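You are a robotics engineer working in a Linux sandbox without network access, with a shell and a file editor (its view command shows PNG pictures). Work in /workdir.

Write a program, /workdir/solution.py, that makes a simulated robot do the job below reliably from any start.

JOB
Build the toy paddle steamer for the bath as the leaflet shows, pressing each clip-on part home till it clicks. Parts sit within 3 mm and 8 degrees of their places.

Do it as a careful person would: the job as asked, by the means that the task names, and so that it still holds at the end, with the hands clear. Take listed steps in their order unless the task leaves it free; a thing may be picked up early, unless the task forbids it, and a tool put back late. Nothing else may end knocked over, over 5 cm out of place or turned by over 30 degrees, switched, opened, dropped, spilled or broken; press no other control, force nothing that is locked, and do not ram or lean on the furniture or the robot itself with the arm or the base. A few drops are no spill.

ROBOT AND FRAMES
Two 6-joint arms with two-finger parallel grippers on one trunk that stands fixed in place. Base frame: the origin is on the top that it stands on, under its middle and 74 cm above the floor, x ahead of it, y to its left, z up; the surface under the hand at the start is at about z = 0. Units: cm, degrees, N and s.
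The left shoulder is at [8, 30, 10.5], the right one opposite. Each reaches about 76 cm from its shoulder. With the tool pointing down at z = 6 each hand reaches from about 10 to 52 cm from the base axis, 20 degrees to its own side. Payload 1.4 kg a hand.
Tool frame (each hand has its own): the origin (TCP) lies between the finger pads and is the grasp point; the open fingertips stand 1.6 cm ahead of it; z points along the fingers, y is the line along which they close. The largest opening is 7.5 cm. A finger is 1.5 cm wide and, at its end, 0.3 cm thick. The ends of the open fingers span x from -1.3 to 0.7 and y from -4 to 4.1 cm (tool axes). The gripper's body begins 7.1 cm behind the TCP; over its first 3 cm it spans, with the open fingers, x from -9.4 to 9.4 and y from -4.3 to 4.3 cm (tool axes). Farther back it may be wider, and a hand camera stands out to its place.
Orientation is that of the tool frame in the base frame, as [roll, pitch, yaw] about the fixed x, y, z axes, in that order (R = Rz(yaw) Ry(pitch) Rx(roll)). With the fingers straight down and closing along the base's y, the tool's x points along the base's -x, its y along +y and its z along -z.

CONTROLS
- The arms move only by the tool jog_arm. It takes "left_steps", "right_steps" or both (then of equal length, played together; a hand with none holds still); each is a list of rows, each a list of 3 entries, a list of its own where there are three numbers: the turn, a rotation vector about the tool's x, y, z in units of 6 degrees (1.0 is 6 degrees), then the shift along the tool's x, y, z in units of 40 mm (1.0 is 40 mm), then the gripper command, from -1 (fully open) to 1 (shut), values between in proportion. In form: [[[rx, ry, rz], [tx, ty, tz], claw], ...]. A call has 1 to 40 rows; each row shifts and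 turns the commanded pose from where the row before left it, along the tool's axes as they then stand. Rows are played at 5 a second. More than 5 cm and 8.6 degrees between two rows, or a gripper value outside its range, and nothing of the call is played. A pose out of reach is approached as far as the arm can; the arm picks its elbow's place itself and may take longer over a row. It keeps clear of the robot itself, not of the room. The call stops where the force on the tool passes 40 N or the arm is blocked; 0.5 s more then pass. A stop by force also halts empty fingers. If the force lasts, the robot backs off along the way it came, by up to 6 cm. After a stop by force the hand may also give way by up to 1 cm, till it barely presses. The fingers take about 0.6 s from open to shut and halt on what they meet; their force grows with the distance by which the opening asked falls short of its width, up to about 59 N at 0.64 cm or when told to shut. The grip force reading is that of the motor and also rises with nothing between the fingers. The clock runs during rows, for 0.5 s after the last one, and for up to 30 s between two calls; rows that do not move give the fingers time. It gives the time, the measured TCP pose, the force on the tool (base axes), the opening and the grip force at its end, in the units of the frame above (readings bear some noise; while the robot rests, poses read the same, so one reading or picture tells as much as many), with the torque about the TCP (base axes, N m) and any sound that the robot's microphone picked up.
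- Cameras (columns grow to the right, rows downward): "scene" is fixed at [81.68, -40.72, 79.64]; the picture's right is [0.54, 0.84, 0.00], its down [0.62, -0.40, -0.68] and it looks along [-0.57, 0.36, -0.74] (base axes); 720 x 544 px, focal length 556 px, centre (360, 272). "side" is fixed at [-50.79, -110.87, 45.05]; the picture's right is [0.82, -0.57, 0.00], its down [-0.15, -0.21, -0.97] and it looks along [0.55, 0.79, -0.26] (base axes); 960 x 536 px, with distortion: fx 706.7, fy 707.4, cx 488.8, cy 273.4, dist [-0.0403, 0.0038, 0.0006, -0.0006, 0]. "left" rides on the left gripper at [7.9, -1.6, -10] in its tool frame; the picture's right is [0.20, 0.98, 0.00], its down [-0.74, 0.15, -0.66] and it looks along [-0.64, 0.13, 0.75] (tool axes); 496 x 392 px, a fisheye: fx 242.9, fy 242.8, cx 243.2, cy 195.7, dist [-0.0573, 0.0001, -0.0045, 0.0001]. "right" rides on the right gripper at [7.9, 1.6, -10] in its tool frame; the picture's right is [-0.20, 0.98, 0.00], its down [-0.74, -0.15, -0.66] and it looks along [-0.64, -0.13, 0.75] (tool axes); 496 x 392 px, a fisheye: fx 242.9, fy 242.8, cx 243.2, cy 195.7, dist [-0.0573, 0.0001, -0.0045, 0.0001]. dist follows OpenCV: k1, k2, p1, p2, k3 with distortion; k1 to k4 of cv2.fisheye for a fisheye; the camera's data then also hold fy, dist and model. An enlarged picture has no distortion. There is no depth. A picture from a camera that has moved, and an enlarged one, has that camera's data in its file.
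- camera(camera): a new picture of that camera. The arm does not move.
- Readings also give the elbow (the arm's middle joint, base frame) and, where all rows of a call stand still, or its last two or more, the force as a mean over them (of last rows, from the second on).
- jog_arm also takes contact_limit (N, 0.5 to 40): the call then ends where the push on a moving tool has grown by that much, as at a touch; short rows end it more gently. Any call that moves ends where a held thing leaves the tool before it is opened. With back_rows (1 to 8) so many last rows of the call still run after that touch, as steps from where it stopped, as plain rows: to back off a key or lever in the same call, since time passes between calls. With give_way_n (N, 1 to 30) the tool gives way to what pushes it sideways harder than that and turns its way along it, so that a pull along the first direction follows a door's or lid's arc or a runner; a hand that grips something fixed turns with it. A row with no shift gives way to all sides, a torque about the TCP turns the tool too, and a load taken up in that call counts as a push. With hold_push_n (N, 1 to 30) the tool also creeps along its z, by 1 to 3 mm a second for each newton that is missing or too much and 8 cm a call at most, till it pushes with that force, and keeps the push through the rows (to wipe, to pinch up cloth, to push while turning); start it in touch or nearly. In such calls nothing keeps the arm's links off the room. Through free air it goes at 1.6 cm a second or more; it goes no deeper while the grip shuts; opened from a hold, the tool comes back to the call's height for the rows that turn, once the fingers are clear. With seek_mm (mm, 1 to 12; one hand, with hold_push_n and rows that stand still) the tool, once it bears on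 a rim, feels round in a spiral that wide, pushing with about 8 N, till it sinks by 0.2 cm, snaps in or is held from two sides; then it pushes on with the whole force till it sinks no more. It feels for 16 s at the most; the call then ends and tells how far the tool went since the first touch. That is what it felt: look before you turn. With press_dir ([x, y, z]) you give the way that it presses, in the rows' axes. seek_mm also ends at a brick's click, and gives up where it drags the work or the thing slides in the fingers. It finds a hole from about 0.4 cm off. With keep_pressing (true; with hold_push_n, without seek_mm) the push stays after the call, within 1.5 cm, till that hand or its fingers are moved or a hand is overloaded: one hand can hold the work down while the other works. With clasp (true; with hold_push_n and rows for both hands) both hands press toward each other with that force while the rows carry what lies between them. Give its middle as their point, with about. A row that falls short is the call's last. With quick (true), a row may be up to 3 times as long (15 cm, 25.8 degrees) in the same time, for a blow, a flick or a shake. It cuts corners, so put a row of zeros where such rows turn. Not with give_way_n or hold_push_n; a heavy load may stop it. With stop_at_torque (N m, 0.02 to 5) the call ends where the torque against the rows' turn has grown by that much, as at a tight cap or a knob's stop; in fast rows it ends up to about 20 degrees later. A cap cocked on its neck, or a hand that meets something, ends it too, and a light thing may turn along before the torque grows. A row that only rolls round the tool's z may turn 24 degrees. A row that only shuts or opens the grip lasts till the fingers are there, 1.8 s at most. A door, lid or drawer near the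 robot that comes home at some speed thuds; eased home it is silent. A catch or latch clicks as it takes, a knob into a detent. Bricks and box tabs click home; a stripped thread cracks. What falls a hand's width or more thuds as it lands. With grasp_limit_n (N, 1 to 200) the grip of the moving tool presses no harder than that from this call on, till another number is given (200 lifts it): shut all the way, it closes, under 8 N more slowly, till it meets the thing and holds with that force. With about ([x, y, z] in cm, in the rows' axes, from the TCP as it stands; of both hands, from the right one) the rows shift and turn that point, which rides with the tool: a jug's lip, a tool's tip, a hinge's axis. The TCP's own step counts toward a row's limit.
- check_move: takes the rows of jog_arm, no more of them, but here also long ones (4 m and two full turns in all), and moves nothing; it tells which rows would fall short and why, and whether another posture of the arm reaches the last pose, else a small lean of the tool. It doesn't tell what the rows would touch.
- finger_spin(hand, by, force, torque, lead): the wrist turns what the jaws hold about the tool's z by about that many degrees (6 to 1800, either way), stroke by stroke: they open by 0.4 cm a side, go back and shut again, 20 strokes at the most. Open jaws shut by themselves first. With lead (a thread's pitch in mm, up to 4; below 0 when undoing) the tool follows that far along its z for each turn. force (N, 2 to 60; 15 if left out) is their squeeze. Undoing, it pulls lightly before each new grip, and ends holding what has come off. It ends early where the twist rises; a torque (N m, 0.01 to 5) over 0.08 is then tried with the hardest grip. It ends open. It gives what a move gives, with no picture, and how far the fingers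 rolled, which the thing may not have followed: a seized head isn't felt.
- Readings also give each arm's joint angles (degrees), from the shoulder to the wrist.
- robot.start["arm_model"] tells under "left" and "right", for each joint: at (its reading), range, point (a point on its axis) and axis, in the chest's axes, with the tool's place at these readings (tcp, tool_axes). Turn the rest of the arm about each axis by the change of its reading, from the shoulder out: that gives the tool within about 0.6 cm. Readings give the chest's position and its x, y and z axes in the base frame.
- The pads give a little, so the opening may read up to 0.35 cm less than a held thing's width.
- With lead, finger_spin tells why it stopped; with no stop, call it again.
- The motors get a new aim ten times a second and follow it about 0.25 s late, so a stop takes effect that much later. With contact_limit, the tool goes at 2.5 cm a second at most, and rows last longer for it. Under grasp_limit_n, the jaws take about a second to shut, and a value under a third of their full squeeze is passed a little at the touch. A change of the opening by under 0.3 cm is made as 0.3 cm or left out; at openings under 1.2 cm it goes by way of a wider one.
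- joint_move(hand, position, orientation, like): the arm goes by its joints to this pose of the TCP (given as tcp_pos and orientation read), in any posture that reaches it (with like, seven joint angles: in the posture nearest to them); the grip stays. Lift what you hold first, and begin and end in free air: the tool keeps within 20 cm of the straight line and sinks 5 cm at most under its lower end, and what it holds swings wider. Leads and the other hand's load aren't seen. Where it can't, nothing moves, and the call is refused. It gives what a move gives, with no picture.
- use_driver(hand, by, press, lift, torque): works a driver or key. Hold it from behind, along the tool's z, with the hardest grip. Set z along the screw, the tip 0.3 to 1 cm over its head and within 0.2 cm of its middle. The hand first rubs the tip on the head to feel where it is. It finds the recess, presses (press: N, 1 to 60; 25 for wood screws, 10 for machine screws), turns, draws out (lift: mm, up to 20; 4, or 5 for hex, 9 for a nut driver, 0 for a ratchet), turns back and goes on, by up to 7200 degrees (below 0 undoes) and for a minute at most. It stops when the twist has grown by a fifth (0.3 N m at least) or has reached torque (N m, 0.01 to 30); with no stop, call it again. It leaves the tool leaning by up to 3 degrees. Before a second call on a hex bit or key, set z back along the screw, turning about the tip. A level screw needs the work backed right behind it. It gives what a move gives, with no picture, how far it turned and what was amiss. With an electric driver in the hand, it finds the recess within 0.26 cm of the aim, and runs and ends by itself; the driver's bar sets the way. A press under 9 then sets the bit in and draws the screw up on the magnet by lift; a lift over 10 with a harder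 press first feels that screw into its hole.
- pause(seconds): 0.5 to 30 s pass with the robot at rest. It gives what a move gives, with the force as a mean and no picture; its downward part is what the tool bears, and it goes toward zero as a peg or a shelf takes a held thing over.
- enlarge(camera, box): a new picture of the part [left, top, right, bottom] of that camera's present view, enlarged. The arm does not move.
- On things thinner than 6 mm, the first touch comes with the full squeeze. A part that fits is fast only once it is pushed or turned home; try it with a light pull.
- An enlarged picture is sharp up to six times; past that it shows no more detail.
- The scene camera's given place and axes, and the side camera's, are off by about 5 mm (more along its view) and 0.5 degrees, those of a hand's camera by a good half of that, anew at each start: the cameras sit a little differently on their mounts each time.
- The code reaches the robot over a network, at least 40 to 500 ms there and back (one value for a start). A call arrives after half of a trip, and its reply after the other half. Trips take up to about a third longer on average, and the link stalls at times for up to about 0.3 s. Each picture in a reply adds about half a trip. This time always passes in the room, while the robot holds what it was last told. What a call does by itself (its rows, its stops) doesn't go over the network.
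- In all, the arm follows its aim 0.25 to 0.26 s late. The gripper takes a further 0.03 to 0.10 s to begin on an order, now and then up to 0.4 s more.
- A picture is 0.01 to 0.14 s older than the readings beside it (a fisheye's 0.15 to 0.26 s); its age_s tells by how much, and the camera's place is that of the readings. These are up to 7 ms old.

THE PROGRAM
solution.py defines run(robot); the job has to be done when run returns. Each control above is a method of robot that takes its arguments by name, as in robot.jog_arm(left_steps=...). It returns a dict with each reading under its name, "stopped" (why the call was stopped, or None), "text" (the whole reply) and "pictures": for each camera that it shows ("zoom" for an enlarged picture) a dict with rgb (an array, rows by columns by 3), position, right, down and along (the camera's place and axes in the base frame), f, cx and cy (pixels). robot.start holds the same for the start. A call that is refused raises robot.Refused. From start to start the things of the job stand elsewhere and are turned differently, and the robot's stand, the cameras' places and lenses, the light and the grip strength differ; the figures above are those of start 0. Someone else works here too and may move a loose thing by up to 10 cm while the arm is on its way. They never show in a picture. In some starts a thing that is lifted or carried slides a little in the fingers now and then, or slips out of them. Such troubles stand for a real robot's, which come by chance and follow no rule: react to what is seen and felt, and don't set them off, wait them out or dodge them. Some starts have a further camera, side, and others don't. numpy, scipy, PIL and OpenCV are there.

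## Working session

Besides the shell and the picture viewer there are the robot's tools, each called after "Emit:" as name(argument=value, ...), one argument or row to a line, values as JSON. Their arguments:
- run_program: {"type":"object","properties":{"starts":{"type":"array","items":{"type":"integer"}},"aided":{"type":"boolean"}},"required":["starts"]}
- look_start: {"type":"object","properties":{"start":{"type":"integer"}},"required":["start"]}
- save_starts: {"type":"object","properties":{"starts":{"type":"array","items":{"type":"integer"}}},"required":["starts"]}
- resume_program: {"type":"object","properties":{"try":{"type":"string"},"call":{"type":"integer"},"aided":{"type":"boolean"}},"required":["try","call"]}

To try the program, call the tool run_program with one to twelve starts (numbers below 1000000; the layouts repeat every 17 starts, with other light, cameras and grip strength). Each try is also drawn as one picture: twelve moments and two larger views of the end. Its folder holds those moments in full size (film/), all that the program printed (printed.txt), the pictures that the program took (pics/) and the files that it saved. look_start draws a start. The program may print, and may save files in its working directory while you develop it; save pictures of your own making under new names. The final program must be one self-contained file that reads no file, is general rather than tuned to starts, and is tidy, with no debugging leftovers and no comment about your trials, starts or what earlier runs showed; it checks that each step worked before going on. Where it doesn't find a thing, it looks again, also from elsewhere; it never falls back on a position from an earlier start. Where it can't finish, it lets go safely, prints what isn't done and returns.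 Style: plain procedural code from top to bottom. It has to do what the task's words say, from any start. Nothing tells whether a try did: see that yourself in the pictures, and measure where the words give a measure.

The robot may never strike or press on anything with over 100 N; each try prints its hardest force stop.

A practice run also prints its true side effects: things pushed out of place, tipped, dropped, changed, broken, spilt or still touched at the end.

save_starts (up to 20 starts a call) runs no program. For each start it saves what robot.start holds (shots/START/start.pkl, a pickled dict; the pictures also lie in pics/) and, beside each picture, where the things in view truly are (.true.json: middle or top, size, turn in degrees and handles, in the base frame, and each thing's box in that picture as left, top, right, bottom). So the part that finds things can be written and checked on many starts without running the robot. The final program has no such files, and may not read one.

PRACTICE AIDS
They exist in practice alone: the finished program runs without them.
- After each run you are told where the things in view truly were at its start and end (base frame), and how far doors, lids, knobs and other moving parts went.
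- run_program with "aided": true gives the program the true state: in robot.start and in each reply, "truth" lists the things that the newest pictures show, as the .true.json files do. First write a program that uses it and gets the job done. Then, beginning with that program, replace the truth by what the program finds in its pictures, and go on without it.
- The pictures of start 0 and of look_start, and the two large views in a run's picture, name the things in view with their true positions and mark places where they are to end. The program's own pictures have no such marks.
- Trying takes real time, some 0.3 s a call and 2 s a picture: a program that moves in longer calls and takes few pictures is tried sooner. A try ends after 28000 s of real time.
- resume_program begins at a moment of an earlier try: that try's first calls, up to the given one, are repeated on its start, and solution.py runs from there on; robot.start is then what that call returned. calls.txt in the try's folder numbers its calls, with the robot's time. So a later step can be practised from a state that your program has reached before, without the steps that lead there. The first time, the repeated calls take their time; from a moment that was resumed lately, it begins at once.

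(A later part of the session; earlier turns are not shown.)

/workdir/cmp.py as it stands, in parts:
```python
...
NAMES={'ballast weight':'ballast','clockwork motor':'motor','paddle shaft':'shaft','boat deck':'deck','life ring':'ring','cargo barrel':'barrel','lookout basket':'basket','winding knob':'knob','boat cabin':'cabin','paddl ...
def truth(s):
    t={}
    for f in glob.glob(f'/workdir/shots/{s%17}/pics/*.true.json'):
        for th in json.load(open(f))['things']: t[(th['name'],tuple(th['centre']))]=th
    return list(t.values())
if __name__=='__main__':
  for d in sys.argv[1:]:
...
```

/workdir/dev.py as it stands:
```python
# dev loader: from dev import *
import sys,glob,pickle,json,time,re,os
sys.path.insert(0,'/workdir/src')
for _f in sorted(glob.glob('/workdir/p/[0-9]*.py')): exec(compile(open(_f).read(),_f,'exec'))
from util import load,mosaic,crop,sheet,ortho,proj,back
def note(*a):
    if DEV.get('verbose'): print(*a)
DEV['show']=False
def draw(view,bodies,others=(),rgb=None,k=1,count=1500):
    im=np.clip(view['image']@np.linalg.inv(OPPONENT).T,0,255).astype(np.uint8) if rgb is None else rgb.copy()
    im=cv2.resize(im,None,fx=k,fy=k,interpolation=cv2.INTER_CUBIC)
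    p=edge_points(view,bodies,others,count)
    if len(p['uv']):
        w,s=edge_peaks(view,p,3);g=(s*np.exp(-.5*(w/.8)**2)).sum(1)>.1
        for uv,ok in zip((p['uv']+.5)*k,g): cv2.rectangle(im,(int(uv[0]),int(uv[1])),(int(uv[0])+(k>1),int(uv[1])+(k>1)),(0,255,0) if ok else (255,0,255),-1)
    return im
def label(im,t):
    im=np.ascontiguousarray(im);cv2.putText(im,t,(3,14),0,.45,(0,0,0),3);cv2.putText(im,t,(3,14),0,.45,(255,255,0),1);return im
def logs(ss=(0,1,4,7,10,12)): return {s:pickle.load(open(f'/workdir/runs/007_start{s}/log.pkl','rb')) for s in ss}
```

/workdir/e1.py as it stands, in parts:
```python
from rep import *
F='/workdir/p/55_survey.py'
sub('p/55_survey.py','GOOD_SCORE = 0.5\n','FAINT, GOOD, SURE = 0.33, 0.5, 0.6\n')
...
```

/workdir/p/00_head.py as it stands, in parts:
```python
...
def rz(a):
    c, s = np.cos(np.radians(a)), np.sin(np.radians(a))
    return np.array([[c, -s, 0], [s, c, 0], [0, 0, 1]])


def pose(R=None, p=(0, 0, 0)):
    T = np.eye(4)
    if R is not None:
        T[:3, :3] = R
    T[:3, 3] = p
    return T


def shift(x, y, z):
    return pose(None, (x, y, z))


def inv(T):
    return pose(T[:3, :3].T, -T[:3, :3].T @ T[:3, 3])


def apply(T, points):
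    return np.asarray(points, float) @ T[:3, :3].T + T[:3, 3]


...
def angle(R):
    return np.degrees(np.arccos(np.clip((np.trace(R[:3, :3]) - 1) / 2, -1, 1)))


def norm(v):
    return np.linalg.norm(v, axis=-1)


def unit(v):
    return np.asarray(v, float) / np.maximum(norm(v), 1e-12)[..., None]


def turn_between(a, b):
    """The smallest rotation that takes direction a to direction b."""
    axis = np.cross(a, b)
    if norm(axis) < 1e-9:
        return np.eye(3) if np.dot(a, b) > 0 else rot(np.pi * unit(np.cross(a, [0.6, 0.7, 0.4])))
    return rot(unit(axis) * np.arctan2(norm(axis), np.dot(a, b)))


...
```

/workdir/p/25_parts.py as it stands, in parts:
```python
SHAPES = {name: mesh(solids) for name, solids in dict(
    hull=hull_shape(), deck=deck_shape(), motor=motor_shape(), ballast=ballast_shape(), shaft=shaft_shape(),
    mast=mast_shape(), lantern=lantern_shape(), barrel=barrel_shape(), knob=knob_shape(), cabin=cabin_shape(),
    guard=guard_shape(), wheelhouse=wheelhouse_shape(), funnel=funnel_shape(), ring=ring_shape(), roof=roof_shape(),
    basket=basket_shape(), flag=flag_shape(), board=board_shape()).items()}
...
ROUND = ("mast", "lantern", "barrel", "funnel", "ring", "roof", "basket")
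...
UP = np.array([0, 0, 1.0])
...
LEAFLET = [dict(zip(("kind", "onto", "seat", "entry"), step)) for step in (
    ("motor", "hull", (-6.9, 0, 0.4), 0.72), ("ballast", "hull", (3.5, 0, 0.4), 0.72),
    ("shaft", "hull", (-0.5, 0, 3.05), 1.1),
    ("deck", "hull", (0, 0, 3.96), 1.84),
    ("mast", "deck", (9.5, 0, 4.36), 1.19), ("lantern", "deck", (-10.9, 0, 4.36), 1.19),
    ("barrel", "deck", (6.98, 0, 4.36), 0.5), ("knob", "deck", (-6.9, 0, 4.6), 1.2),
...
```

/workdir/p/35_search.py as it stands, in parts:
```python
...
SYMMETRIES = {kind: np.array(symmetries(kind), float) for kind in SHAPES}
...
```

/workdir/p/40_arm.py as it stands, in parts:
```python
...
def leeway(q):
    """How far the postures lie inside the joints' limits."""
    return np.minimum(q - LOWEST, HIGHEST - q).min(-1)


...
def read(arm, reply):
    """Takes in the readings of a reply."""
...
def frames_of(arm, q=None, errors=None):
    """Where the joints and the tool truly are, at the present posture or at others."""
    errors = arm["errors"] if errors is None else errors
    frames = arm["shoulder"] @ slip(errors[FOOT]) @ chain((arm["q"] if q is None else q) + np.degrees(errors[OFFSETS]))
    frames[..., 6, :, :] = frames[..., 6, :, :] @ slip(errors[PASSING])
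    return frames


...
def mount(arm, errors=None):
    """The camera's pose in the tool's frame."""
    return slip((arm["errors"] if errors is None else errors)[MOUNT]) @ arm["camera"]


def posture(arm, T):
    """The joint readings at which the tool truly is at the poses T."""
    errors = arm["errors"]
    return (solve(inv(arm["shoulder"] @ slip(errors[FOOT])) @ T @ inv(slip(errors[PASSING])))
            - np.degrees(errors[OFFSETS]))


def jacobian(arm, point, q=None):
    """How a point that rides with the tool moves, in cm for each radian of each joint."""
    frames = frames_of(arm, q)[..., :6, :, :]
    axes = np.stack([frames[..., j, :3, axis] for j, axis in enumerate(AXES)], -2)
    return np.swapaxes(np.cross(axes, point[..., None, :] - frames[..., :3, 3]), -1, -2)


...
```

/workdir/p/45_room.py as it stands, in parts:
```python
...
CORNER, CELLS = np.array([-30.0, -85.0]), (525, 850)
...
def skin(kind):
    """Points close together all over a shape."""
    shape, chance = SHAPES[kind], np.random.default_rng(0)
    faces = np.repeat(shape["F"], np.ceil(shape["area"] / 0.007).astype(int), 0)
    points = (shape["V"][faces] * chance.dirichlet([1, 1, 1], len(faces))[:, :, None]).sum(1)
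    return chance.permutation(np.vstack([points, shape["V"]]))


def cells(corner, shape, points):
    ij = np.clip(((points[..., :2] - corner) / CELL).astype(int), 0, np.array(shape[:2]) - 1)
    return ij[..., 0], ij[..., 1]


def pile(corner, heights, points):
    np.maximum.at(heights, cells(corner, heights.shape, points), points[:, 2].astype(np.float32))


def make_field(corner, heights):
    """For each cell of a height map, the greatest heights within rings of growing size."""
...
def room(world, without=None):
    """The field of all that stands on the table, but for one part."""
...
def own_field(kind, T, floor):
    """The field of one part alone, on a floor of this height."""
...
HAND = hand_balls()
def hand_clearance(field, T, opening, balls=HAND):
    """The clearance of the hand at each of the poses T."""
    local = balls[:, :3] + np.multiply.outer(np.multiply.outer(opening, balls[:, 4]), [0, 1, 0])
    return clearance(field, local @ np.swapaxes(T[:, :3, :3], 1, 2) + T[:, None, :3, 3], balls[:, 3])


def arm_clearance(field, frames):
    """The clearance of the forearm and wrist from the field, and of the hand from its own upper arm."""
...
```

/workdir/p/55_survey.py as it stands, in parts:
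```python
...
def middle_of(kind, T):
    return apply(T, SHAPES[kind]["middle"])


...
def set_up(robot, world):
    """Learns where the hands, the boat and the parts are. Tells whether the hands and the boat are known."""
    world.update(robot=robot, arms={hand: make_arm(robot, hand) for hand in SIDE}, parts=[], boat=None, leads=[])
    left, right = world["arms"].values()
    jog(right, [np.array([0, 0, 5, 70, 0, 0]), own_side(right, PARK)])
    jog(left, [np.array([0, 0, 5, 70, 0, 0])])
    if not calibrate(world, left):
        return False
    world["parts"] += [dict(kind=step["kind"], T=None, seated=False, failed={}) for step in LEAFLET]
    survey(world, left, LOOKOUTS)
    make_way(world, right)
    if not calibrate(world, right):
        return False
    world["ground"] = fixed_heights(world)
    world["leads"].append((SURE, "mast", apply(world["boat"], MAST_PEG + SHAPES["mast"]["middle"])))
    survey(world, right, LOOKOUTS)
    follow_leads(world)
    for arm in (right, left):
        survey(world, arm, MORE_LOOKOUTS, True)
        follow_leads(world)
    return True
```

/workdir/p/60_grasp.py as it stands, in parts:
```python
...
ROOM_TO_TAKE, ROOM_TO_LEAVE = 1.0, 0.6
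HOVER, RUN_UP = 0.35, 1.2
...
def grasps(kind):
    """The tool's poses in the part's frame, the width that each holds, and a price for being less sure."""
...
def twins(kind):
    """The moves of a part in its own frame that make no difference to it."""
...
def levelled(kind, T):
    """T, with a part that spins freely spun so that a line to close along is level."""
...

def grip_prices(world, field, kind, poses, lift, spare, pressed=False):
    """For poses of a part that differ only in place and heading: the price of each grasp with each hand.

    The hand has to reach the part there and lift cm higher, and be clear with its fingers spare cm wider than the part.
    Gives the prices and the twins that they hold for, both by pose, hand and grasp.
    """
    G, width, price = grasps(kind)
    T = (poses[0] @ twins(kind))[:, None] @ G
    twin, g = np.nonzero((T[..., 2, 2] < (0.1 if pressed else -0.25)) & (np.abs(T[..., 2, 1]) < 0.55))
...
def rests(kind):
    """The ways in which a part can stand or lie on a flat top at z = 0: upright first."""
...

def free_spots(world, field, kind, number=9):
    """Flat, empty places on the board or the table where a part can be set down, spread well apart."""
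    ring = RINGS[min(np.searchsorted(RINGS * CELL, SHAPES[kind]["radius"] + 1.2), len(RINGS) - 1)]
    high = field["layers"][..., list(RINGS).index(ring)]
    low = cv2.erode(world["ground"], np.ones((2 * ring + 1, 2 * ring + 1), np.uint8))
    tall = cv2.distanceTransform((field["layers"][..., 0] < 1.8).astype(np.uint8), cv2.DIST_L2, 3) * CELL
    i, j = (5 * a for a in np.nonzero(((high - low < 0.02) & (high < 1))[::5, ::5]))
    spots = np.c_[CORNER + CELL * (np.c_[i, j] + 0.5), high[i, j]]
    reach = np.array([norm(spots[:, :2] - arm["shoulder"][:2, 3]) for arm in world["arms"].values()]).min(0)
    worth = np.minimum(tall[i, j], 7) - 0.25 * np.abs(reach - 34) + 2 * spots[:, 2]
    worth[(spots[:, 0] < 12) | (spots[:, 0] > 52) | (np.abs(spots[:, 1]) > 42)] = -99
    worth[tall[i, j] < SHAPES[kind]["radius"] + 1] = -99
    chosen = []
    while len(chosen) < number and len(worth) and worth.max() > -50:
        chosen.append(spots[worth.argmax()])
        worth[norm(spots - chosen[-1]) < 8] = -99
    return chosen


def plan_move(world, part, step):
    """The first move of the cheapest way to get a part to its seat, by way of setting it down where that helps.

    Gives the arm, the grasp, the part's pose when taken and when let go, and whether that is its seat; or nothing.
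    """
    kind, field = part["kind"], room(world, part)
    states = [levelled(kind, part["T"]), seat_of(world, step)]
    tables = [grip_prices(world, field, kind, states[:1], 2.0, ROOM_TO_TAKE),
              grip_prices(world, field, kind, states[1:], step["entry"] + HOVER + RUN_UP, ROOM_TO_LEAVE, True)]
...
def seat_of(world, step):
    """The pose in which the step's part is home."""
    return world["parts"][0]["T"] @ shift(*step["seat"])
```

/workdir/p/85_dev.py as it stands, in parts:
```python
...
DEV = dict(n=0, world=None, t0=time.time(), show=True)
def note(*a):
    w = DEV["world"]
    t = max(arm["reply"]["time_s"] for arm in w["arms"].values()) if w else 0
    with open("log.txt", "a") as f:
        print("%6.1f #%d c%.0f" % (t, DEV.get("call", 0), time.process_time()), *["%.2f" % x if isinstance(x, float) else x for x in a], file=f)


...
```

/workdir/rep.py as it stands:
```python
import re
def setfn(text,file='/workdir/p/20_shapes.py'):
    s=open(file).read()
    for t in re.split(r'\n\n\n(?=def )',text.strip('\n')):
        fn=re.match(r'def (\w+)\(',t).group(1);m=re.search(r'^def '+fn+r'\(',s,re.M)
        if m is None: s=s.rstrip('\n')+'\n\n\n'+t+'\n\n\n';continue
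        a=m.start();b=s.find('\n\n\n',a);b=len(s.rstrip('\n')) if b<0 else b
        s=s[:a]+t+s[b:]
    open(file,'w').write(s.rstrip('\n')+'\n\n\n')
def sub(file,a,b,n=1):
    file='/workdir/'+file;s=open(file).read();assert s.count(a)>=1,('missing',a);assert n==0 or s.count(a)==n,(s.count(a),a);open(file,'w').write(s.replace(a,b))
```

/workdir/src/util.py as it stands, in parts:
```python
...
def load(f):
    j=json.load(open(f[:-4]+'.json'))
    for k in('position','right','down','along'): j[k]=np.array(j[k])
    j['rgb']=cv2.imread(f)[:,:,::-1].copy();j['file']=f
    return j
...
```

```bash
cd /workdir
cat >> cmp.py <<'E'
def W(s):
    return pickle.load(open(sorted(glob.glob(f'/workdir/runs/0[12][901]_start{s}/world.pkl'))[-1],'rb'))
E
cat > t18.py <<'E'
from cmp import *
for s in range(17):
    w=W(s);tr=truth(s);A=[];B=[];K=[]
    for p in w['parts'][1:]:
        c=middle_of(p['kind'],p['T']);ts=[t for t in tr if NAMES.get(t['name'])==p['kind']]
        if ts: t=min(ts,key=lambda t:norm(c-t['centre']));A.append(c);B.append(t['centre']);K.append((p['kind'],t.get('tilt'),np.degrees(np.arccos(p['T'][2,2]))))
    A,B=np.array(A),np.array(B,float);ok=np.ones(len(A),bool)
    for _ in range(3):
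        a,b=A[ok].mean(0),B[ok].mean(0);z=((B[ok]-b)[:,:2]@[1,1j]*np.conj((A[ok]-a)[:,:2]@[1,1j])).sum();R=rz(np.degrees(np.angle(z)))
        e=(A-a)@R.T+b-B;ok=norm(e)<max(.5,2*np.median(norm(e)))
    print(s,'rot %.1f'%np.degrees(np.angle(z)),'med %.2f'%np.median(norm(e)),[(k[0],np.round(x,1).tolist()) for k,x in zip(K,e) if norm(x)>.45],
      {p['kind']:(np.round(middle_of(p['kind'],p['T']),0).astype(int).tolist(),int(np.degrees(np.arccos(p['T'][2,2])))) for p in w['parts'] if p['kind'] in('mast','lantern','flag')})
E
python t18.py
```

```text
0 rot 1.9 med 0.57 [('ballast', [0.7, 0.1, -0.6]), ('shaft', [-0.5, 0.3, -0.0]), ('deck', [0.5, -0.5, -0.0]), ('barrel', [-0.4, -0.6, 0.6]), ('cabin', [0.9, -1.0, 0.1]), ('guard', [0.6, -0.8, -0.0]), ('funnel', [0.4, 0.7, 0.0]), ('funnel', [-0.5, -0.2, 0.1]), ('basket', [0.3, 0.7, -0.1])] {'mast': ([26, -40, 6], 2), 'lantern': ([33, 38, 1], 84), 'flag': ([30, 13, 1], 89)}
1 rot 1.4 med 0.14 [('ballast', [0.8, 0.4, -0.8])] {'mast': ([30, -41, 6], 0), 'lantern': ([46, 17, 2], 86), 'flag': ([33, 21, 2], 0)}
2 rot -0.1 med 0.09 [('ballast', [5.9, -10.0, 0.8])] {'mast': ([32, -51, 5], 0), 'lantern': ([38, 21, 2], 86), 'flag': ([35, 1, 1], 89)}
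3 rot 1.1 med 0.13 [('basket', [0.1, 0.9, -0.0])] {'mast': ([30, -35, 6], 0), 'lantern': ([36, 39, 1], 86), 'flag': ([38, 23, 1], 89)}
4 rot -1.3 med 0.40 [('ballast', [0.8, 0.1, -1.4]), ('barrel', [-1.1, -0.2, 0.9]), ('cabin', [-0.1, 0.5, 0.0]), ('guard', [0.3, -0.7, -0.0]), ('wheelhouse', [-0.2, 0.6, -0.0]), ('funnel', [-0.2, 0.6, 0.0]), ('funnel', [-0.4, 0.0, 0.2]), ('roof', [0.2, -0.5, -0.0])] {'mast': ([33, -41, 5], 0), 'lantern': ([50, 21, 2], 85), 'flag': ([35, 9, 1], 89)}
5 rot 0.8 med 0.13 [('ballast', [1.3, 1.1, -1.1])] {'mast': ([32, -33, 5], 0), 'lantern': ([55, 27, 1], 86), 'flag': ([35, 22, 1], 89)}
6 rot -3.2 med 0.11 [('wheelhouse', [-0.1, 0.9, 0.0]), ('roof', [0.2, 0.9, -0.0])] {'mast': ([35, -43, 6], 0), 'lantern': ([33, 15, 2], 86), 'flag': ([43, 6, 1], 89)}
7 rot -0.1 med 0.32 [('cabin', [0.0, 0.5, 0.0]), ('guard', [0.5, -0.7, 0.0]), ('funnel', [0.8, -1.0, 0.0]), ('funnel', [-0.1, 0.5, 0.0]), ('roof', [-7.1, 16.0, 0.5])] {'mast': ([33, -34, 5], 0), 'lantern': ([44, 33, 2], 86), 'flag': ([34, 19, 1], 89)}
8 rot -1.9 med 0.38 [('barrel', [0.7, 0.5, 0.2]), ('knob', [0.2, 0.5, -0.0]), ('cabin', [-0.6, -0.1, 0.0]), ('guard', [0.4, -0.4, -0.0]), ('funnel', [-0.2, 0.9, 0.8]), ('funnel', [0.3, -0.3, 0.0]), ('roof', [-0.5, -0.4, -0.0])] {'mast': ([32, -39, 5], 0), 'lantern': ([32, 27, 2], 86), 'flag': ([34, 21, 1], 90)}
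9 rot 2.6 med 0.17 [('barrel', [0.4, 0.2, 0.2])] {'mast': ([30, -40, 5], 0), 'lantern': ([57, 25, 1], 86), 'flag': ([34, 21, 2], 0)}
10 rot -0.7 med 0.11 [('funnel', [-0.1, 0.6, 0.2])] {'mast': ([34, -50, 5], 0), 'lantern': ([40, 17, 2], 86), 'flag': ([37, 12, 1], 89)}
11 rot 3.2 med 0.13 [('guard', [-0.8, 0.1, -0.0]), ('funnel', [0.6, -1.2, -0.6])] {'mast': ([31, -41, 6], 0), 'lantern': ([55, 20, 1], 69), 'flag': ([35, 20, 3], 0)}
12 rot 3.6 med 0.21 [('ballast', [0.7, 1.0, -1.0]), ('cabin', [-0.4, 0.6, 0.4]), ('ring', [-0.2, 0.6, -0.0]), ('ring', [0.4, -7.8, 0.5]), ('basket', [-0.4, 0.8, -0.1])] {'mast': ([31, -32, 5], 0), 'lantern': ([48, 37, 2], 86), 'flag': ([36, 24, 1], 89)}
13 rot 1.6 med 0.28 [('ballast', [0.5, -0.2, -0.5]), ('cabin', [0.3, 1.0, -0.0]), ('funnel', [0.4, 1.1, 0.0]), ('roof', [3.2, 66.1, 1.0])] {'mast': ([31, -48, 6], 0), 'lantern': ([35, 30, 1], 85), 'flag': ([32, 8, 1], 89)}
14 rot 2.3 med 0.12 [('ballast', [-0.7, -0.4, 0.3]), ('cabin', [0.5, 0.5, 0.0]), ('guard', [0.5, -0.2, -0.0]), ('funnel', [-0.1, 1.1, 0.8])] {'mast': ([31, -41, 6], 0), 'lantern': ([54, 17, 1], 81), 'flag': ([34, 20, 2], 0)}
15 rot -1.9 med 0.34 [('ballast', [1.2, 0.4, -1.3]), ('guard', [0.7, -0.6, -0.0]), ('roof', [-0.6, 24.8, 1.1])] {'mast': ([35, -37, 5], 0), 'lantern': ([50, 24, 2], 86), 'flag': ([33, 23, 3], 0)}
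16 rot 0.4 med 0.39 [('deck', [0.4, -0.4, -0.0]), ('cabin', [-0.6, 0.7, -0.0]), ('guard', [0.3, -0.5, -0.1]), ('wheelhouse', [0.6, -1.1, 0.0]), ('funnel', [-0.8, 1.2, 0.0]), ('roof', [0.7, -1.0, -0.0]), ('basket', [-0.3, 0.6, -0.1])] {'mast': ([31, -40, 6], 1), 'lantern': ([36, 33, 1], 110), 'flag': ([34, 13, 1], 90)}
```

```bash
cd /workdir; cat > t19.py <<'E'
# offline run of the planner: t19.py [layouts] [-k kinds]
from cmp import *
a=sys.argv[1:];kinds=None
if '-k' in a: kinds=a[a.index('-k')+1].split(',');a=a[:a.index('-k')]
def fixed(s):
    w=W(s)
    for p in w['parts'][1:]:
        bad={(2,'ballast'):(36.2,13.4,2.1),(7,'roof'):(49.8,-42.3,1.3),(13,'roof'):(38.2,-55.7,1.7),(15,'roof'):(52,-36.3,1.7)}
        if (s,p['kind']) in bad: p['T']=shift(*(np.array(bad[s,p['kind']])-SHAPES[p['kind']]['middle']))
        pts=apply(p['T'],SHAPES[p['kind']]['V']);g=cv2.erode(w['ground'],np.ones((5,5),np.uint8))
        p['T']=shift(0,0,-(pts[:,2]-g[cells(CORNER,CELLS,pts)]).min())@p['T']
    return w
def lean(T): return np.degrees(np.arccos(-T[2,2]))
if __name__=='__main__':
 for s in [int(x) for x in a] or range(17):
    w=fixed(s);out=[];t0=time.process_time()
    for step in LEAFLET:
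        parts=[p for p in w['parts'] if p['kind']==step['kind'] and not p['seated']];txt=''
        part=parts[0]
        for k in range(4 if not kinds or step['kind'] in kinds else 0):
            ms=[(plan_move(w,p,step),p) for p in parts];ms=[m for m in ms if m[0]]
            if not ms: txt+='NONE';break
            m,part=min(ms,key=lambda m:m[0]['price']);parts=[part]
            txt+='%s%.0f(%d>%d)'%(m['arm']['hand'][0],m['price'],lean(m['start']@m['grasp']),lean(m['end']@m['grasp']))
            part['T']=m['end']
            if m['seat']: break
        part['T'],part['seated']=seat_of(w,step),True
        if txt: out.append(step['kind'][:3]+' '+txt)
    print(s,'%.0fs'%(time.process_time()-t0),' '.join(out),flush=True)
E
(python t19.py 0 1 2 3 > v/a.txt &  python t19.py 4 5 6 9 > v/b.txt; wait); cat v/a.txt v/b.txt
```

```text
0 15s mot l1(9>10) bal l3(21>19) sha l2(19>20) dec r2(14>10) mas r1(8>10) lan l4(34>49) bar l4(22>29) kno NONE cab r1(8>10) gua r2(10>10) gua r4(30>60) whe NONE fun r4(39>49) fun NONE rin r3(9>10) rin NONE roo r2(1>20) bas r2(9>10) fla NONE
1 14s mot l3(10>9) bal l5(43>29)r2(10>9) sha l2(29>29) dec r2(19>19) mas r1(9>9) lan l7(3>0)l4(39>49) bar l4(40>39) kno NONE cab r2(9>9) gua r5(30>60) gua r5(29>60) whe r2(12>9) fun r4(39>49) fun r7(17>80) rin r4(20>19) rin l4(20>19) roo r3(20>19) bas r5(40>40) fla r3(30>29)
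4 15s mot l2(19>20) bal r4(28>30) sha l2(20>20) dec r2(9>10) mas r1(9>10) lan l4(45>40) bar l4(40>40) kno NONE cab r2(9>10) gua r6(30>60) gua r5(20>69) whe r2(20>20) fun r4(39>49) fun NONE rin r4(19>20) rin r3(20>20) roo r3(0>0) bas l5(0>0)r2(10>10) fla NONE/workdir/t19.py:13: RuntimeWarning: invalid value encountered in arccos
  def lean(T): return np.degrees(np.arccos(-T[2,2]))
Traceback (most recent call last):
  File "/workdir/t19.py", line 24, in <module>
    txt+='%s%.0f(%d>%d)'%(m['arm']['hand'][0],m['price'],lean(m['start']@m['grasp']),lean(m['end']@m['grasp']))
         ~~~~~~~~~~~~~~~^~~~~~~~~~~~~~~~~~~~~~~~~~~~~~~~~~~~~~~~~~~~~~~~~~~~~~~~~~~~~~~~~~~~~~~~~~~~~~~~~~~~~~~
ValueError: cannot convert float NaN to integer
/workdir/t19.py:13: RuntimeWarning: invalid value encountered in arccos
  def lean(T): return np.degrees(np.arccos(-T[2,2]))
Traceback (most recent call last):
  File "/workdir/t19.py", line 24, in <module>
    txt+='%s%.0f(%d>%d)'%(m['arm']['hand'][0],m['price'],lean(m['start']@m['grasp']),lean(m['end']@m['grasp']))
         ~~~~~~~~~~~~~~~^~~~~~~~~~~~~~~~~~~~~~~~~~~~~~~~~~~~~~~~~~~~~~~~~~~~~~~~~~~~~~~~~~~~~~~~~~~~~~~~~~~~~~~
ValueError: cannot convert float NaN to integer
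```

```bash
cd /workdir; sed -i 's/np.arccos(-T\[2,2\])/np.arccos(min(-T[2,2],1))/' t19.py; cat > t20.py <<'E'
from t19 import *
def diag(w,part,P,lift,spare,pressed):
    kind=part['kind'];field=room(w,part);G,width,price=grasps(kind)
    T=(P@twins(kind))[:,None]@G
    twin,g=np.nonzero((T[...,2,2]<(0.1 if pressed else -0.25))&(np.abs(T[...,2,1])<.55));T=T[twin,g]
    own=hand_clearance(own_field(kind,P,-99),T,width[g]+ROOM_TO_TAKE);hc=hand_clearance(field,T,width[g]+spare)
    L=np.degrees(np.arccos(np.clip(-T[:,2,2],-1,1)))
    txt='  n %d own %d hand %d '%(len(T),(own>.03).sum(),((own>.03)&(hc>.04)).sum());res=set()
    for a in w['arms'].values():
        q=posture(a,T);ok=(own>.03)&(hc>.04)&(leeway(q)>1);ok2=ok&(leeway(posture(a,shift(0,0,lift)@T))>1);ok3=ok2&(arm_clearance(field,frames_of(a,q))>.04)
        txt+='| %s reach %d lift %d arm %d '%(a['hand'],ok.sum(),ok2.sum(),ok3.sum());res|={(int(x)//7//36,int(x)//7%36*10) for x in g[ok3]}
    d={}
    for b,a in sorted(res): d.setdefault(b,[]).append(a)
    print(txt,d)
for s,kind,n in eval(sys.argv[1]):
    w=fixed(s);k=[i for i,st in enumerate(LEAFLET) if st['kind']==kind][-1]
    part=[p for p in w['parts'] if p['kind']==kind][n]
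    for st in LEAFLET[:k]:
        p=[p for p in w['parts'] if p['kind']==st['kind'] and not p['seated'] and p is not part][0];p['T'],p['seated']=seat_of(w,st),True
    print(s,kind,middle_of(kind,part['T']),'z axis',part['T'][:3,2],'x',part['T'][:3,0])
    diag(w,part,levelled(kind,part['T']),2,1.0,False);diag(w,part,seat_of(w,LEAFLET[k]),LEAFLET[k]['entry']+1.55,.6,True)
E
python t20.py "[(0,'knob',0),(0,'wheelhouse',0),(0,'funnel',0),(0,'funnel',1),(0,'ring',0),(0,'ring',1),(0,'flag',0)]"
```

```text
0 knob [35.8  22.2   1.49] z axis [ 0.68  0.7  -0.22] x [-0.72  0.7  -0.  ]
  n 840 own 564 hand 150 | left reach 124 lift 124 arm 124 | right reach 16 lift 16 arm 16  {2: [30, 40, 50, 60, 70, 80, 90, 100, 110, 280, 290, 300, 310], 3: [30, 40, 50, 60, 70, 80, 90, 100, 110, 280, 290, 300, 310], 4: [30, 40, 50, 60, 70, 80, 90, 100, 280, 290, 300, 310, 320], 5: [30, 40, 50, 60, 70, 80, 90, 100, 280, 290, 300, 310, 320]}
  n 2128 own 1492 hand 642 | left reach 238 lift 224 arm 224 | right reach 184 lift 166 arm 166  {0: [120, 130, 140, 150, 160, 170, 180], 1: [120, 130, 140, 150, 160, 170, 180], 2: [110, 120, 130, 140, 150, 160, 170, 180], 3: [110, 120, 130, 140, 150, 160, 170, 180], 6: [130, 140, 150, 160, 170, 180], 7: [130, 140, 150, 160, 170, 180]}
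0 wheelhouse [ 24.22 -49.18   1.3 ] z axis [ 0.19 -0.98 -0.  ] x [-0.  0. -1.]
  n 420 own 420 hand 242 | left reach 0 lift 0 arm 0 | right reach 120 lift 112 arm 112  {0: [50, 60, 70, 80, 90, 100, 110, 120], 1: [50, 60, 70, 80, 90, 100, 110, 120]}
  n 1064 own 1064 hand 516 | left reach 100 lift 90 arm 90 | right reach 226 lift 216 arm 216  {0: [130, 140, 150, 160, 170, 180, 190, 200], 1: [130, 140, 150, 160, 170, 180, 190, 200], 2: [110, 120, 130, 140, 150, 160, 170, 180], 3: [110, 120, 130, 140, 150, 160, 170, 180]}
0 funnel [ 43.88 -23.13   1.93] z axis [ 0.65 -0.76  0.01] x [ 0.41  0.34 -0.85]
  n 2100 own 1479 hand 4 | left reach 0 lift 0 arm 0 | right reach 0 lift 0 arm 0  {}
  n 6384 own 6384 hand 2117 | left reach 866 lift 795 arm 795 | right reach 762 lift 600 arm 600  {0: [100, 110, 120, 130, 140, 150, 160, 170, 180, 190, 200, 210, 220, 230, 240, 250, 260], 1: [90, 100, 110, 120, 130, 140, 150, 160, 170, 180, 190, 200, 210, 220, 230, 240, 250, 260]}
0 funnel [ 44.78 -36.75   1.93] z axis [-0.84  0.54  0.01] x [ 0.17  0.28 -0.94]
  n 2100 own 1406 hand 569 | left reach 0 lift 0 arm 0 | right reach 211 lift 198 arm 198  {0: [220, 230, 240, 250, 260, 270, 280], 1: [220, 230, 240, 250, 260, 270, 280]}
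  n 6384 own 6384 hand 2117 | left reach 866 lift 795 arm 795 | right reach 762 lift 600 arm 600  {0: [100, 110, 120, 130, 140, 150, 160, 170, 180, 190, 200, 210, 220, 230, 240, 250, 260], 1: [90, 100, 110, 120, 130, 140, 150, 160, 170, 180, 190, 200, 210, 220, 230, 240, 250, 260]}
0 ring [20.71  8.61  1.3 ] z axis [-0.  0.  1.] x [ 0.27 -0.96  0.  ]
  n 5040 own 5040 hand 714 | left reach 483 lift 481 arm 475 | right reach 435 lift 423 arm 417  {0: [0, 10, 20, 30, 130, 140, 150, 160, 170, 180, 190, 200, 210, 310, 320, 330, 340, 350]}
  n 6384 own 6384 hand 2002 | left reach 830 lift 673 arm 673 | right reach 1090 lift 1064 arm 1064  {0: [0, 10, 20, 30, 40, 50, 60, 70, 110, 120, 130, 140, 150, 160, 170, 180, 190, 200, 210, 220, 230, 240, 250, 290, 300, 310, 320, 330, 340, 350]}
0 ring [16.23 23.53  0.39] z axis [ 0.  0. -1.] x [0.99 0.15 0.  ]
  n 5040 own 5040 hand 6 | left reach 0 lift 0 arm 0 | right reach 0 lift 0 arm 0  {}
  n 6384 own 6384 hand 2002 | left reach 830 lift 673 arm 673 | right reach 1090 lift 1064 arm 1064  {0: [0, 10, 20, 30, 40, 50, 60, 70, 110, 120, 130, 140, 150, 160, 170, 180, 190, 200, 210, 220, 230, 240, 250, 290, 300, 310, 320, 330, 340, 350]}
0 flag [29.86 13.09  1.36] z axis [ 1.   -0.02  0.  ] x [0.02 0.98 0.22]
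  n 420 own 189 hand 21 | left reach 11 lift 11 arm 11 | right reach 2 lift 2 arm 2  {10: [300], 11: [40, 50, 60, 70, 80, 90, 100, 110, 120]}
  n 1862 own 1078 hand 955 | left reach 37 lift 31 arm 31 | right reach 420 lift 310 arm 308  {0: [130, 180, 190, 200, 210, 220, 230, 240, 250], 1: [110, 120, 130, 140, 150, 160, 170], 2: [110, 120, 130, 140, 150, 160, 170, 180], 3: [180, 190, 200, 210], 5: [90, 100, 110, 120, 130, 140, 150, 160, 170], 6: [130, 140, 150, 160, 170], 7: [180, 190, 200], 9: [90, 100, 110, 120, 130, 140, 150, 160, 170], 10: [150, 160, 170], 13: [100, 110, 120, 130, 140, 150, 160]}
```

```bash
cd /workdir; cat > t21.py <<'E'
from t19 import *
for k in ('knob','flag','guard','lantern','funnel','wheelhouse','basket','barrel','roof','mast','motor','cabin','ballast'):
    print(k,[ (np.round(r[2,:3],2).tolist(),round(middle_of(k,r)[2],2)) for r in rests(k)])
for k in ('knob','flag','guard','lantern','funnel','wheelhouse','basket','barrel','roof','ballast','motor'):
    print(k,[np.round(p['T'][2,:3],2).tolist() for s in range(17) for p in W(s)['parts'] if p['kind']==k] if k in('knob','flag','guard','wheelhouse') else [round(p['T'][2,2],2).item() for s in range(17) for p in W(s)['parts'] if p['kind']==k])
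E
python t21.py | sed 's/np.float64//g; s/, /,/g; s/0\.0,/0,/g; s/-0,/0,/g'
```

```text
knob [([0,0,1.0],(1.4)),([0,0.97,-0.22],(0.58))]
flag [([0,0,1.0],(1.0)),([0.11,0.99,-0.0],(0.57)),([0.11,-0.99,-0.0],(0.57))]
guard [([0,0,1.0],(1.49)),([0,1.0,0.0],(1.15))]
lantern [([0,0,1.0],(1.95)),([1.0,0,0.0],(0.89))]
funnel [([0,0,1.0],(2.3)),([1.0,0,0.0],(1.05))]
wheelhouse [([0,0,1.0],(1.5)),([0,1.0,-0.0],(1.7))]
basket [([0,0,1.0],(0.75)),([1.0,0,0.0],(1.14))]
barrel [([0,0,1.0],(1.29)),([1.0,0,0.0],(0.85))]
roof [([0,0,1.0],(0.75)),([1.0,0,0.0],(1.8))]
mast [([0,0,1.0],(4.6)),([1.0,0,0.0],(0.75))]
motor [([0,0,1.0],(2.7)),([0,1.0,0.0],(1.4))]
cabin [([0,0,1.0],(2.0)),([0,1.0,0.0],(2.48)),([0,-1.0,-0.0],(2.48))]
ballast [([0,0,1.0],(1.19)),([1.0,0,0.0],(1.29))]
knob [[0,0.98,-0.22],[0,-0.97,-0.22],[0.41,-0.89,0.19],[0,-0.98,-0.22],[0,-0.97,-0.22],[0,0.98,-0.22],[0,-0.97,-0.22],[0,0.97,-0.22],[0,0.97,-0.22],[0,-0.97,-0.22],[0,-0.98,-0.22],[0,-0.97,-0.22],[0,0.97,-0.22],[-0.44,0.9,-0.02],[0.01,-0.82,-0.57],[0,-0.97,-0.22],[0,-0.94,-0.35]]
flag [[0.22,0.98,0.0],[0,0,1.0],[0.21,0.98,0.01],[0.22,0.98,0.0],[0.21,0.98,0.01],[0.22,0.98,0.0],[0.22,0.98,0.0],[0.22,0.98,0.0],[0.22,0.98,-0.0],[0,0,1.0],[0.22,0.98,0.0],[0,0,1.0],[0.22,0.98,0.0],[0.22,0.98,0.0],[0,0,1.0],[0,0,1.0],[0.22,0.98,-0.0]]
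guard [[0.01,0,1.0],[0,-1.0,-0.0],[0,-1.0,-0.0],[0,1.0,0.0],[0.25,-0.95,0.17],[0,1.0,-0.0],[0,0,1.0],[0,-1.0,0.0],[0,1.0,-0.0],[0,1.0,-0.0],[0,1.0,-0.0],[0,1.0,0.0],[0,1.0,0.0],[0,1.0,-0.0],[0.01,0,1.0],[0,-1.0,0.0],[0,0,1.0],[0,1.0,-0.0],[-0.13,-0.95,0.28],[0,-1.0,-0.0],[0,1.0,-0.0],[0,-1.0,-0.0],[0,0,1.0],[0,1.0,0.0],[0.17,0.97,0.16],[-0.01,0,1.0],[0,0,1.0],[0,-1.0,0.0],[0,0,1.0],[0,1.0,0.0],[-0.01,0,1.0],[0,0,1.0],[0,-1.0,0.0],[-0.22,0.98,0.0]]
lantern [0.1,0.06,0.06,0.07,0.07,0.06,0.07,0.07,0.07,0.07,0.06,0.35,0.06,0.07,0.15,0.06,-0.34]
funnel [0.01,0.01,0.01,0.02,0.01,0.01,0.01,1.0,0.01,0.01,0.01,0.01,0.01,0.01,0.01,0.01,1.0,0.01,0.01,0.01,0.01,0.02,0.01,0.08,0.01,0.01,0.01,0.02,1.0,0.02,0.01,0.02,0.01,0.01]
wheelhouse [[-1.0,0,-0.0],[0.18,0.29,0.94],[0,0,1.0],[-0.01,0,1.0],[0,0,1.0],[0,0,1.0],[0,0,1.0],[0,0,1.0],[0,0,1.0],[0,0,1.0],[-0.21,-0.21,0.96],[0,0,1.0],[-0.04,-0.38,0.92],[0,0,1.0],[0,0,1.0],[-0.01,0.31,0.95],[0,0,1.0]]
basket [1.0,1.0,1.0,1.0,1.0,1.0,1.0,1.0,1.0,1.0,0,1.0,1.0,1.0,1.0,1.0,1.0]
barrel [-0.63,1.0,-1.0,-1.0,-1.0,1.0,-1.0,-1.0,-0.78,-0.79,-1.0,-1.0,-1.0,-1.0,-1.0,0,-1.0]
roof [0.93,1.0,1.0,1.0,1.0,0.9,1.0,-0.88,0.93,1.0,1.0,0.93,1.0,0,0.96,0.53,1.0]
ballast [1.0,0.29,0.69,1.0,1.0,-0.05,0.94,0,0,1.0,1.0,0,0.93,-0.01,-0.32,1.0,1.0]
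motor [1.0,0.94,0.95,0.96,1.0,1.0,0.96,1.0,1.0,1.0,1.0,0.91,0.96,1.0,1.0,1.0,1.0]
```

```bash
cd /workdir; cp p/60_grasp.py v/60_old.py; cp p/65_hold.py v/65_old.py; python - <<'E'
s=open('p/60_grasp.py').read()
a=s.index('def grip_prices(');b=s.index('def free_spots(');c=s.index('def plan_move(')
new1='''def hand_prices(arm, field, tools, openings, lift):
    """The price of having the hand at each pose and of lifting it from there; infinite where it can't be done."""
    q, prices = posture(arm, tools), np.full(len(tools), np.inf)
    k = np.flatnonzero(leeway(q) > 1)
    free = np.minimum(leeway(q[k]), leeway(posture(arm, shift(0, 0, lift) @ tools[k])))
    fits = (free > 1) & (hand_clearance(field, tools[k], openings[k], HAND[:16]) > 0.04)
    k, free = k[fits], free[fits]
    gap = np.minimum(hand_clearance(field, tools[k], openings[k]), arm_clearance(field, frames_of(arm, q[k])))
    k, free, gap = k[gap > 0.04], free[gap > 0.04], gap[gap > 0.04]
    far = np.maximum(norm(tools[k, :2, 3] - arm["shoulder"][:2, 3]) - 40, 0)
    prices[k] = 0.06 / gap + 2.5 / (free + 2) + 0.004 * far ** 2 + 0.4 * (1 + tools[k, 2, 2])
    return prices


def seating_prices(arm, tools, point):
    """What is added where a part is to be seated at the point: for a low view, and for a push that bends the wrist."""
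    sight = unit(point - (tools @ mount(arm))[:, :3, 3])
    lever = jacobian(arm, np.tile(point, (len(tools), 1)), posture(arm, tools))[:, 2, 3:]
    return 4 * (1 + sight[:, 2]) ** 2 + (lever ** 2).sum(1) / 200


def grip_prices(world, field, kind, poses, step=None):
    """For poses of a part that differ only in place and heading: the price of each grasp with each hand.

    With a step, the poses are its seat. Gives the prices and the twins that they hold for, by pose, hand and grasp.
    """
    G, width, price = grasps(kind)
    lift, spare = (step["entry"] + HOVER + RUN_UP, ROOM_TO_LEAVE) if step else (2.0, ROOM_TO_TAKE)
    T = (poses[0] @ twins(kind))[:, None] @ G
    twin, g = np.nonzero((T[..., 2, 2] < -0.2) & (np.abs(T[..., 2, 1]) < 0.6))
    T = T[twin, g]
    floor = apply(poses[0], SHAPES[kind]["V"])[:, 2].min()
    own = hand_clearance(own_field(kind, poses[0], -99 if len(poses) == 1 else floor), T, width[g] + ROOM_TO_TAKE)
    twin, g, T, own = (a[own > 0.03] for a in (twin, g, T, own))
    base = price[g] * (1.5 if step else 1) + (T[:, 2, 1] / 0.45) ** 2 + 0.02 / own
    prices, best = np.full((len(poses), 2, len(G)), np.inf), np.zeros((len(poses), 2, len(G)), int)
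    for s, P in enumerate(poses):
        tools = P @ inv(poses[0]) @ T
        for h, arm in enumerate(world["arms"].values()):
            total = base + hand_prices(arm, field, tools, width[g] + spare, lift)
            total += seating_prices(arm, tools, P[:3, 3]) if step else 0
            order = np.argsort(-total)
            prices[s, h, g[order]], best[s, h, g[order]] = total[order], twin[order]
    return prices, best


# The directions in a part's frame that point up when it lies on its side.
LYING = dict(knob=[(0, 1, -0.225)], flag=[(0.225, 1, 0), (0.225, -1, 0)], lantern=[(1, 0, 0.065)],
             wheelhouse=[(0, 1, 0), (1, 0, 0)], cabin=[(0, 1, 0), (0, -1, 0)], guard=[(0, 1, 0)], motor=[(0, 1, 0)],
             shaft=[], deck=[], ring=[])


def rests(kind):
    """The ways in which a part can stand or lie on a flat top at z = 0: upright first."""
    V, middle = SHAPES[kind]["V"], SHAPES[kind]["middle"] * (0, 0, 1)
    turns = [turn_between(unit(up), UP) for up in [UP] + LYING.get(kind, [(1, 0, 0)])]
    return [levelled(kind, pose(R, -np.r_[(R @ middle)[:2], (V @ R[2]).min()])) for R in turns]


'''
new2='''def plan_move(world, part, step, aside=False):
    """The first move of the cheapest way to get a part to its seat, by way of setting it down where that helps.

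    With aside, it is set down first in any case. Gives the arm, the grasp, the part's pose when taken and when
    let go, and whether that is its seat; or nothing.
    """
    kind, field = part["kind"], room(world, part)
    states = [levelled(kind, part["T"]), seat_of(world, step)]
    tables = [grip_prices(world, field, kind, states[:1]),
              grip_prices(world, room(world, part, step) if aside else field, kind, states[1:], step)]
    take, seat = (table[0][0] + part["failed"] for table in tables)
    if not np.isfinite(take.min()):
        return None
    onward, staged, via = seat, np.full(seat.shape, np.inf), np.ones(seat.shape, int)
    spots = free_spots(world, field, kind, middle_of(kind, part["T"]) if aside else None)
    for rest in rests(kind) if spots else ():
        if min((take + staged).min(), np.inf if aside else (take + seat).min()) < (5 if len(states) == 2 else 10):
            break
        full = 30 if kind in ROUND and rest[2, 2] > 0.9 else 180 if len(SYMMETRIES[kind]) > 1 and rest[2, 2] > 0.9 else 360
        poses = [pose(rz(a), spot) @ rest for spot in spots for a in range(0, full, min(full // 2, 30))]
        states += poses
        tables.append(grip_prices(world, field, kind, poses))
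        prices = np.concatenate([table[0] for table in tables[2:]])
        for _ in range(3):
            totals = prices + 0.5 + (prices + onward).min((1, 2), keepdims=True)
            staged, via = totals.min(0), 2 + totals.argmin(0)
            onward = np.minimum(seat, staged)
    total = take + (staged if aside else onward)
    h, g = np.unravel_index(total.argmin(), total.shape)
    if not np.isfinite(total[h, g]):
        return None
    best, s = np.concatenate([table[1] for table in tables]), via[h, g] if aside or staged[h, g] < seat[h, g] else 1
    note("plan", kind, "take %.2f (best %.2f) total %.2f (seat best %.2f)" % (take[h, g], take.min(), total[h, g], seat.min()), "h", h, "g", g // 252, g // 7 % 36 * 10, g % 7, "state", s, len(states), states[s][:3, 3], states[s][2, 2])  #DEV
    return dict(arm=list(world["arms"].values())[h], choice=(h, g), grasp=grasps(kind)[0][g], width=grasps(kind)[1][g],
                start=states[0] @ twins(kind)[best[0, h, g]], end=states[s] @ twins(kind)[best[s, h, g]],
                step=step if s == 1 else None, price=total[h, g])


def seat_of(world, step):
    """The pose in which the step's part is home."""
    return world["boat"] @ shift(*step["seat"])


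def take_price(world, part, field):
    return grip_prices(world, field, part["kind"], [levelled(part["kind"], part["T"])])[0].min()
'''
mid=s[b:c].replace('def free_spots(world, field, kind, number=9):','def free_spots(world, field, kind, shunned, number=9):').replace('''spread well apart."""''','''spread well apart and from a point."""''').replace('''    chosen = []
''','''    if shunned is not None:
        worth[norm(spots - shunned) < 12] = -99
    chosen = []
''')
open('p/60_grasp.py','w').write(s[:a]+new1+mid+new2)
from rep import *
setfn('''def room(world, without=None, step=None):
    """The field of all that stands on the table, but for one part; with a step, as it will be when that is due."""
    heights = world["ground"].copy()
    earlier = LEAFLET[:LEAFLET.index(step)] if step else []
    for kind, T in ([(s["kind"], seat_of(world, s)) for s in earlier]
                    + [(part["kind"], part["T"]) for part in world["parts"] if part is not without]):
        if T is not None:
            pile(CORNER, heights, apply(T, skin(kind)))
    return make_field(CORNER, heights)''','p/45_room.py')
sub('p/55_survey.py','failed={})','failed=0)')
sub('t19.py',"if m['seat']: break","if m['step']: break")
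sub('t19.py',"    w=W(s)\n","    w=W(s)\n    for p in w['parts']: p['failed']=0\n")
E
(python t19.py 0 1 2 3 > v/a.txt &  python t19.py 4 5 6 9 > v/b.txt; wait); cat v/a.txt v/b.txt
```

```text
0 12s mot l2(9>10) bal l4(21>19) sha l3(19>20) dec r3(9>0) mas r2(8>10) lan l4(44>39) bar l4(22>29) kno NONE cab r2(1>0) gua r2(0>0) gua r7(30>60) whe r6(0>0)r4(39>50)r2(0>0) fun r3(39>49) fun NONE rin r4(0>0) rin NONE roo r3(1>20) bas r2(9>10) fla NONE
1 21s mot l3(10>9) bal l5(43>29)r3(0>0) sha l4(29>29) dec r3(9>9) mas r2(9>9) lan l7(3>3)l4(46>39) bar l4(20>20)r2(10>9) kno NONE cab r2(9>9) gua r7(40>49)r3(10>9) gua r7(39>49)r2(10>9) whe r2(12>9) fun r3(39>49) fun r7(15>0)l4(40>49) rin r5(20>19) rin l5(19>19) roo r4(9>9) bas l5(0>0)r3(10>9) fla r4(30>29)
2 12s mot l5(43>29) bal l5(0>0)r3(0>0) sha r3(19>19) dec r3(0>0) mas r2(9>9) lan l4(48>39) bar r4(29>29) kno NONE cab r2(9>9) gua r6(33>50)r2(0>0) gua r10(20>69) whe r3(10>9) fun r3(39>49) fun r9(24>69) rin r4(0>0) rin r4(37>9) roo r4(0>0) bas r3(9>9) fla NONE
3 10s mot l3(13>29) bal l4(20>19) sha l3(20>19) dec r3(9>9) mas r2(10>9) lan l4(46>39) bar l3(29>29) kno NONE cab r4(20>19) gua r4(29>29) gua r7(39>50)r2(10>9) whe r3(29>29) fun r2(20>19) fun r4(49>39) rin l6(29>29) rin l4(9>9) roo r4(10>9) bas r3(20>19) fla NONE
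4 14s mot l2(9>10) bal r5(28>30) sha l3(20>20) dec r3(9>10) mas r2(9>10) lan l4(45>40) bar l4(30>29)r2(10>10) kno NONE cab r2(9>10) gua l8(40>49)r3(10>10) gua r8(30>60) whe r2(10>10) fun r3(39>49) fun NONE rin r5(9>10) rin r4(0>0) roo r4(0>0) bas l5(0>0)r3(10>10) fla NONE
5 18s mot l2(0>0) bal l8(3>0)r6(49>40)r3(0>0) sha l2(10>9) dec l3(5>9) mas r2(10>9) lan l7(33>33)l4(36>49) bar l3(10>9) kno NONE cab r4(9>10)l2(10>9) gua l8(39>49)l3(20>19) gua l7(40>49)l2(10>9) whe r3(20>19) fun r4(39>49) fun r5(19>70) rin l5(19>19) rin l4(0>0) roo r4(8>19) bas r3(10>9) fla NONE
6 21s mot l3(11>9) bal l5(10>30)r3(0>0) sha l3(20>19) dec r3(6>9) mas r2(10>9) lan l4(46>39) bar l4(10>10)r2(10>9) kno NONE cab r2(10>9) gua r8(30>59) gua r8(0>0)l6(40>49) whe r3(10>9) fun r5(19>70) fun r7(30>30)l4(40>49) rin r5(9>9) rin l5(9>9) roo r4(9>9) bas r3(10>9) fla NONE
9 21s mot l2(10>10) bal l5(10>10)r3(0>0) sha l4(30>30) dec r3(9>0) mas r2(9>10) lan l7(23>23)l4(46>40) bar l5(7>30) kno NONE cab r2(9>10) gua r5(34>40) gua r10(20>70) whe r2(0>0) fun r6(0>0)r3(49>40) fun r6(20>20)l4(40>50) rin r5(10>10) rin l5(19>20) roo r4(9>10) bas l5(0>0)r3(10>10) fla r5(30>30)
```

```bash
cd /workdir; cat > t21.py <<'E'
from t19 import *
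w=fixed(1)
for kind in sys.argv[1:]:
  for rest in rests(kind)[1:2]:
    P=shift(28,10,.9)@rest
    G,width,price=grasps(kind);T=(P@twins(kind))[:,None]@G
    twin,g=np.nonzero((T[...,2,2]<-.2)&(np.abs(T[...,2,1])<.6));T=T[twin,g]
    f=own_field(kind,P,.9);own=hand_clearance(f,T,width[g]+1.0)
    each=np.array([hand_clearance(f,T,width[g]+1.0,HAND[i:i+1]) for i in range(len(HAND))])
    for b in np.unique(g//252):
        o=[]
        for a in range(10,16):
            k=np.flatnonzero((g//252==b)&(g//7%36==a))
            if len(k): j=k[own[k].argmax()];o.append('%d:%.2f(p%d b%d)'%(a*10,own[j],g[j]%7,each[:,j].argmin()))
        print(kind,b,*o)
print(len(HAND),HAND[-30:-20],HAND[-8:])
E
python t21.py knob flag
```

```text
knob 2 100:0.22(p6 b0) 110:0.22(p6 b0) 120:-0.69(p6 b80) 130:-2.66(p6 b80) 140:-4.57(p6 b80) 150:-6.37(p6 b80)
knob 3 100:0.22(p6 b0) 110:0.22(p6 b0) 120:-0.69(p6 b80) 130:-2.66(p6 b80) 140:-4.57(p6 b80) 150:-6.37(p6 b80)
knob 4 100:0.10(p6 b16) 110:-0.04(p6 b16) 120:-0.40(p6 b80) 130:-2.37(p6 b80) 140:-4.28(p6 b80) 150:-6.07(p6 b80)
knob 5 100:0.10(p6 b16) 110:-0.04(p6 b16) 120:-0.40(p6 b80) 130:-2.37(p6 b80) 140:-4.28(p6 b80) 150:-6.07(p6 b80)
flag 6
flag 7 100:-0.20(p6 b0) 110:-0.21(p6 b0) 120:-0.21(p6 b0) 130:-1.32(p6 b80) 140:-2.99(p6 b80) 150:-4.63(p6 b80)
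flag 10
flag 11 100:0.10(p6 b0) 110:0.10(p6 b0) 120:0.10(p6 b0) 130:-0.67(p6 b80) 140:-2.55(p6 b80) 150:-4.40(p6 b80)
106 [[-1.95  1.3  -5.87  0.99  0.5 ]
 [-1.95 -1.3  -5.87  0.99 -0.5 ]
 [ 0.01  1.3  -5.87  0.99  0.5 ]
 [ 0.01 -1.3  -5.87  0.99 -0.5 ]
 [-8.9   1.3  -6.6   1.2   0.5 ]
 [-8.9  -1.3  -6.6   1.2  -0.5 ]
 [-8.3  -3.   -7.7   1.8   0.  ]
 [-8.3  -1.   -7.7   1.8   0.  ]
 [-8.3   1.   -7.7   1.8   0.  ]
 [-8.3   3.   -7.7   1.8   0.  ]] [[ -4.4   0.  -11.    3.6   0. ]
 [ -4.4   0.  -14.5   3.6   0. ]
 [  8.8  -1.5 -11.2   2.1   0. ]
 [  8.8   1.5 -11.2   2.1   0. ]
 [  5.5  -1.5 -12.5   1.2   0. ]
 [  5.5   1.5 -12.5   1.2   0. ]
 [  2.   -1.5 -12.5   1.2   0. ]
 [  2.    1.5 -12.5   1.2   0. ]]
```

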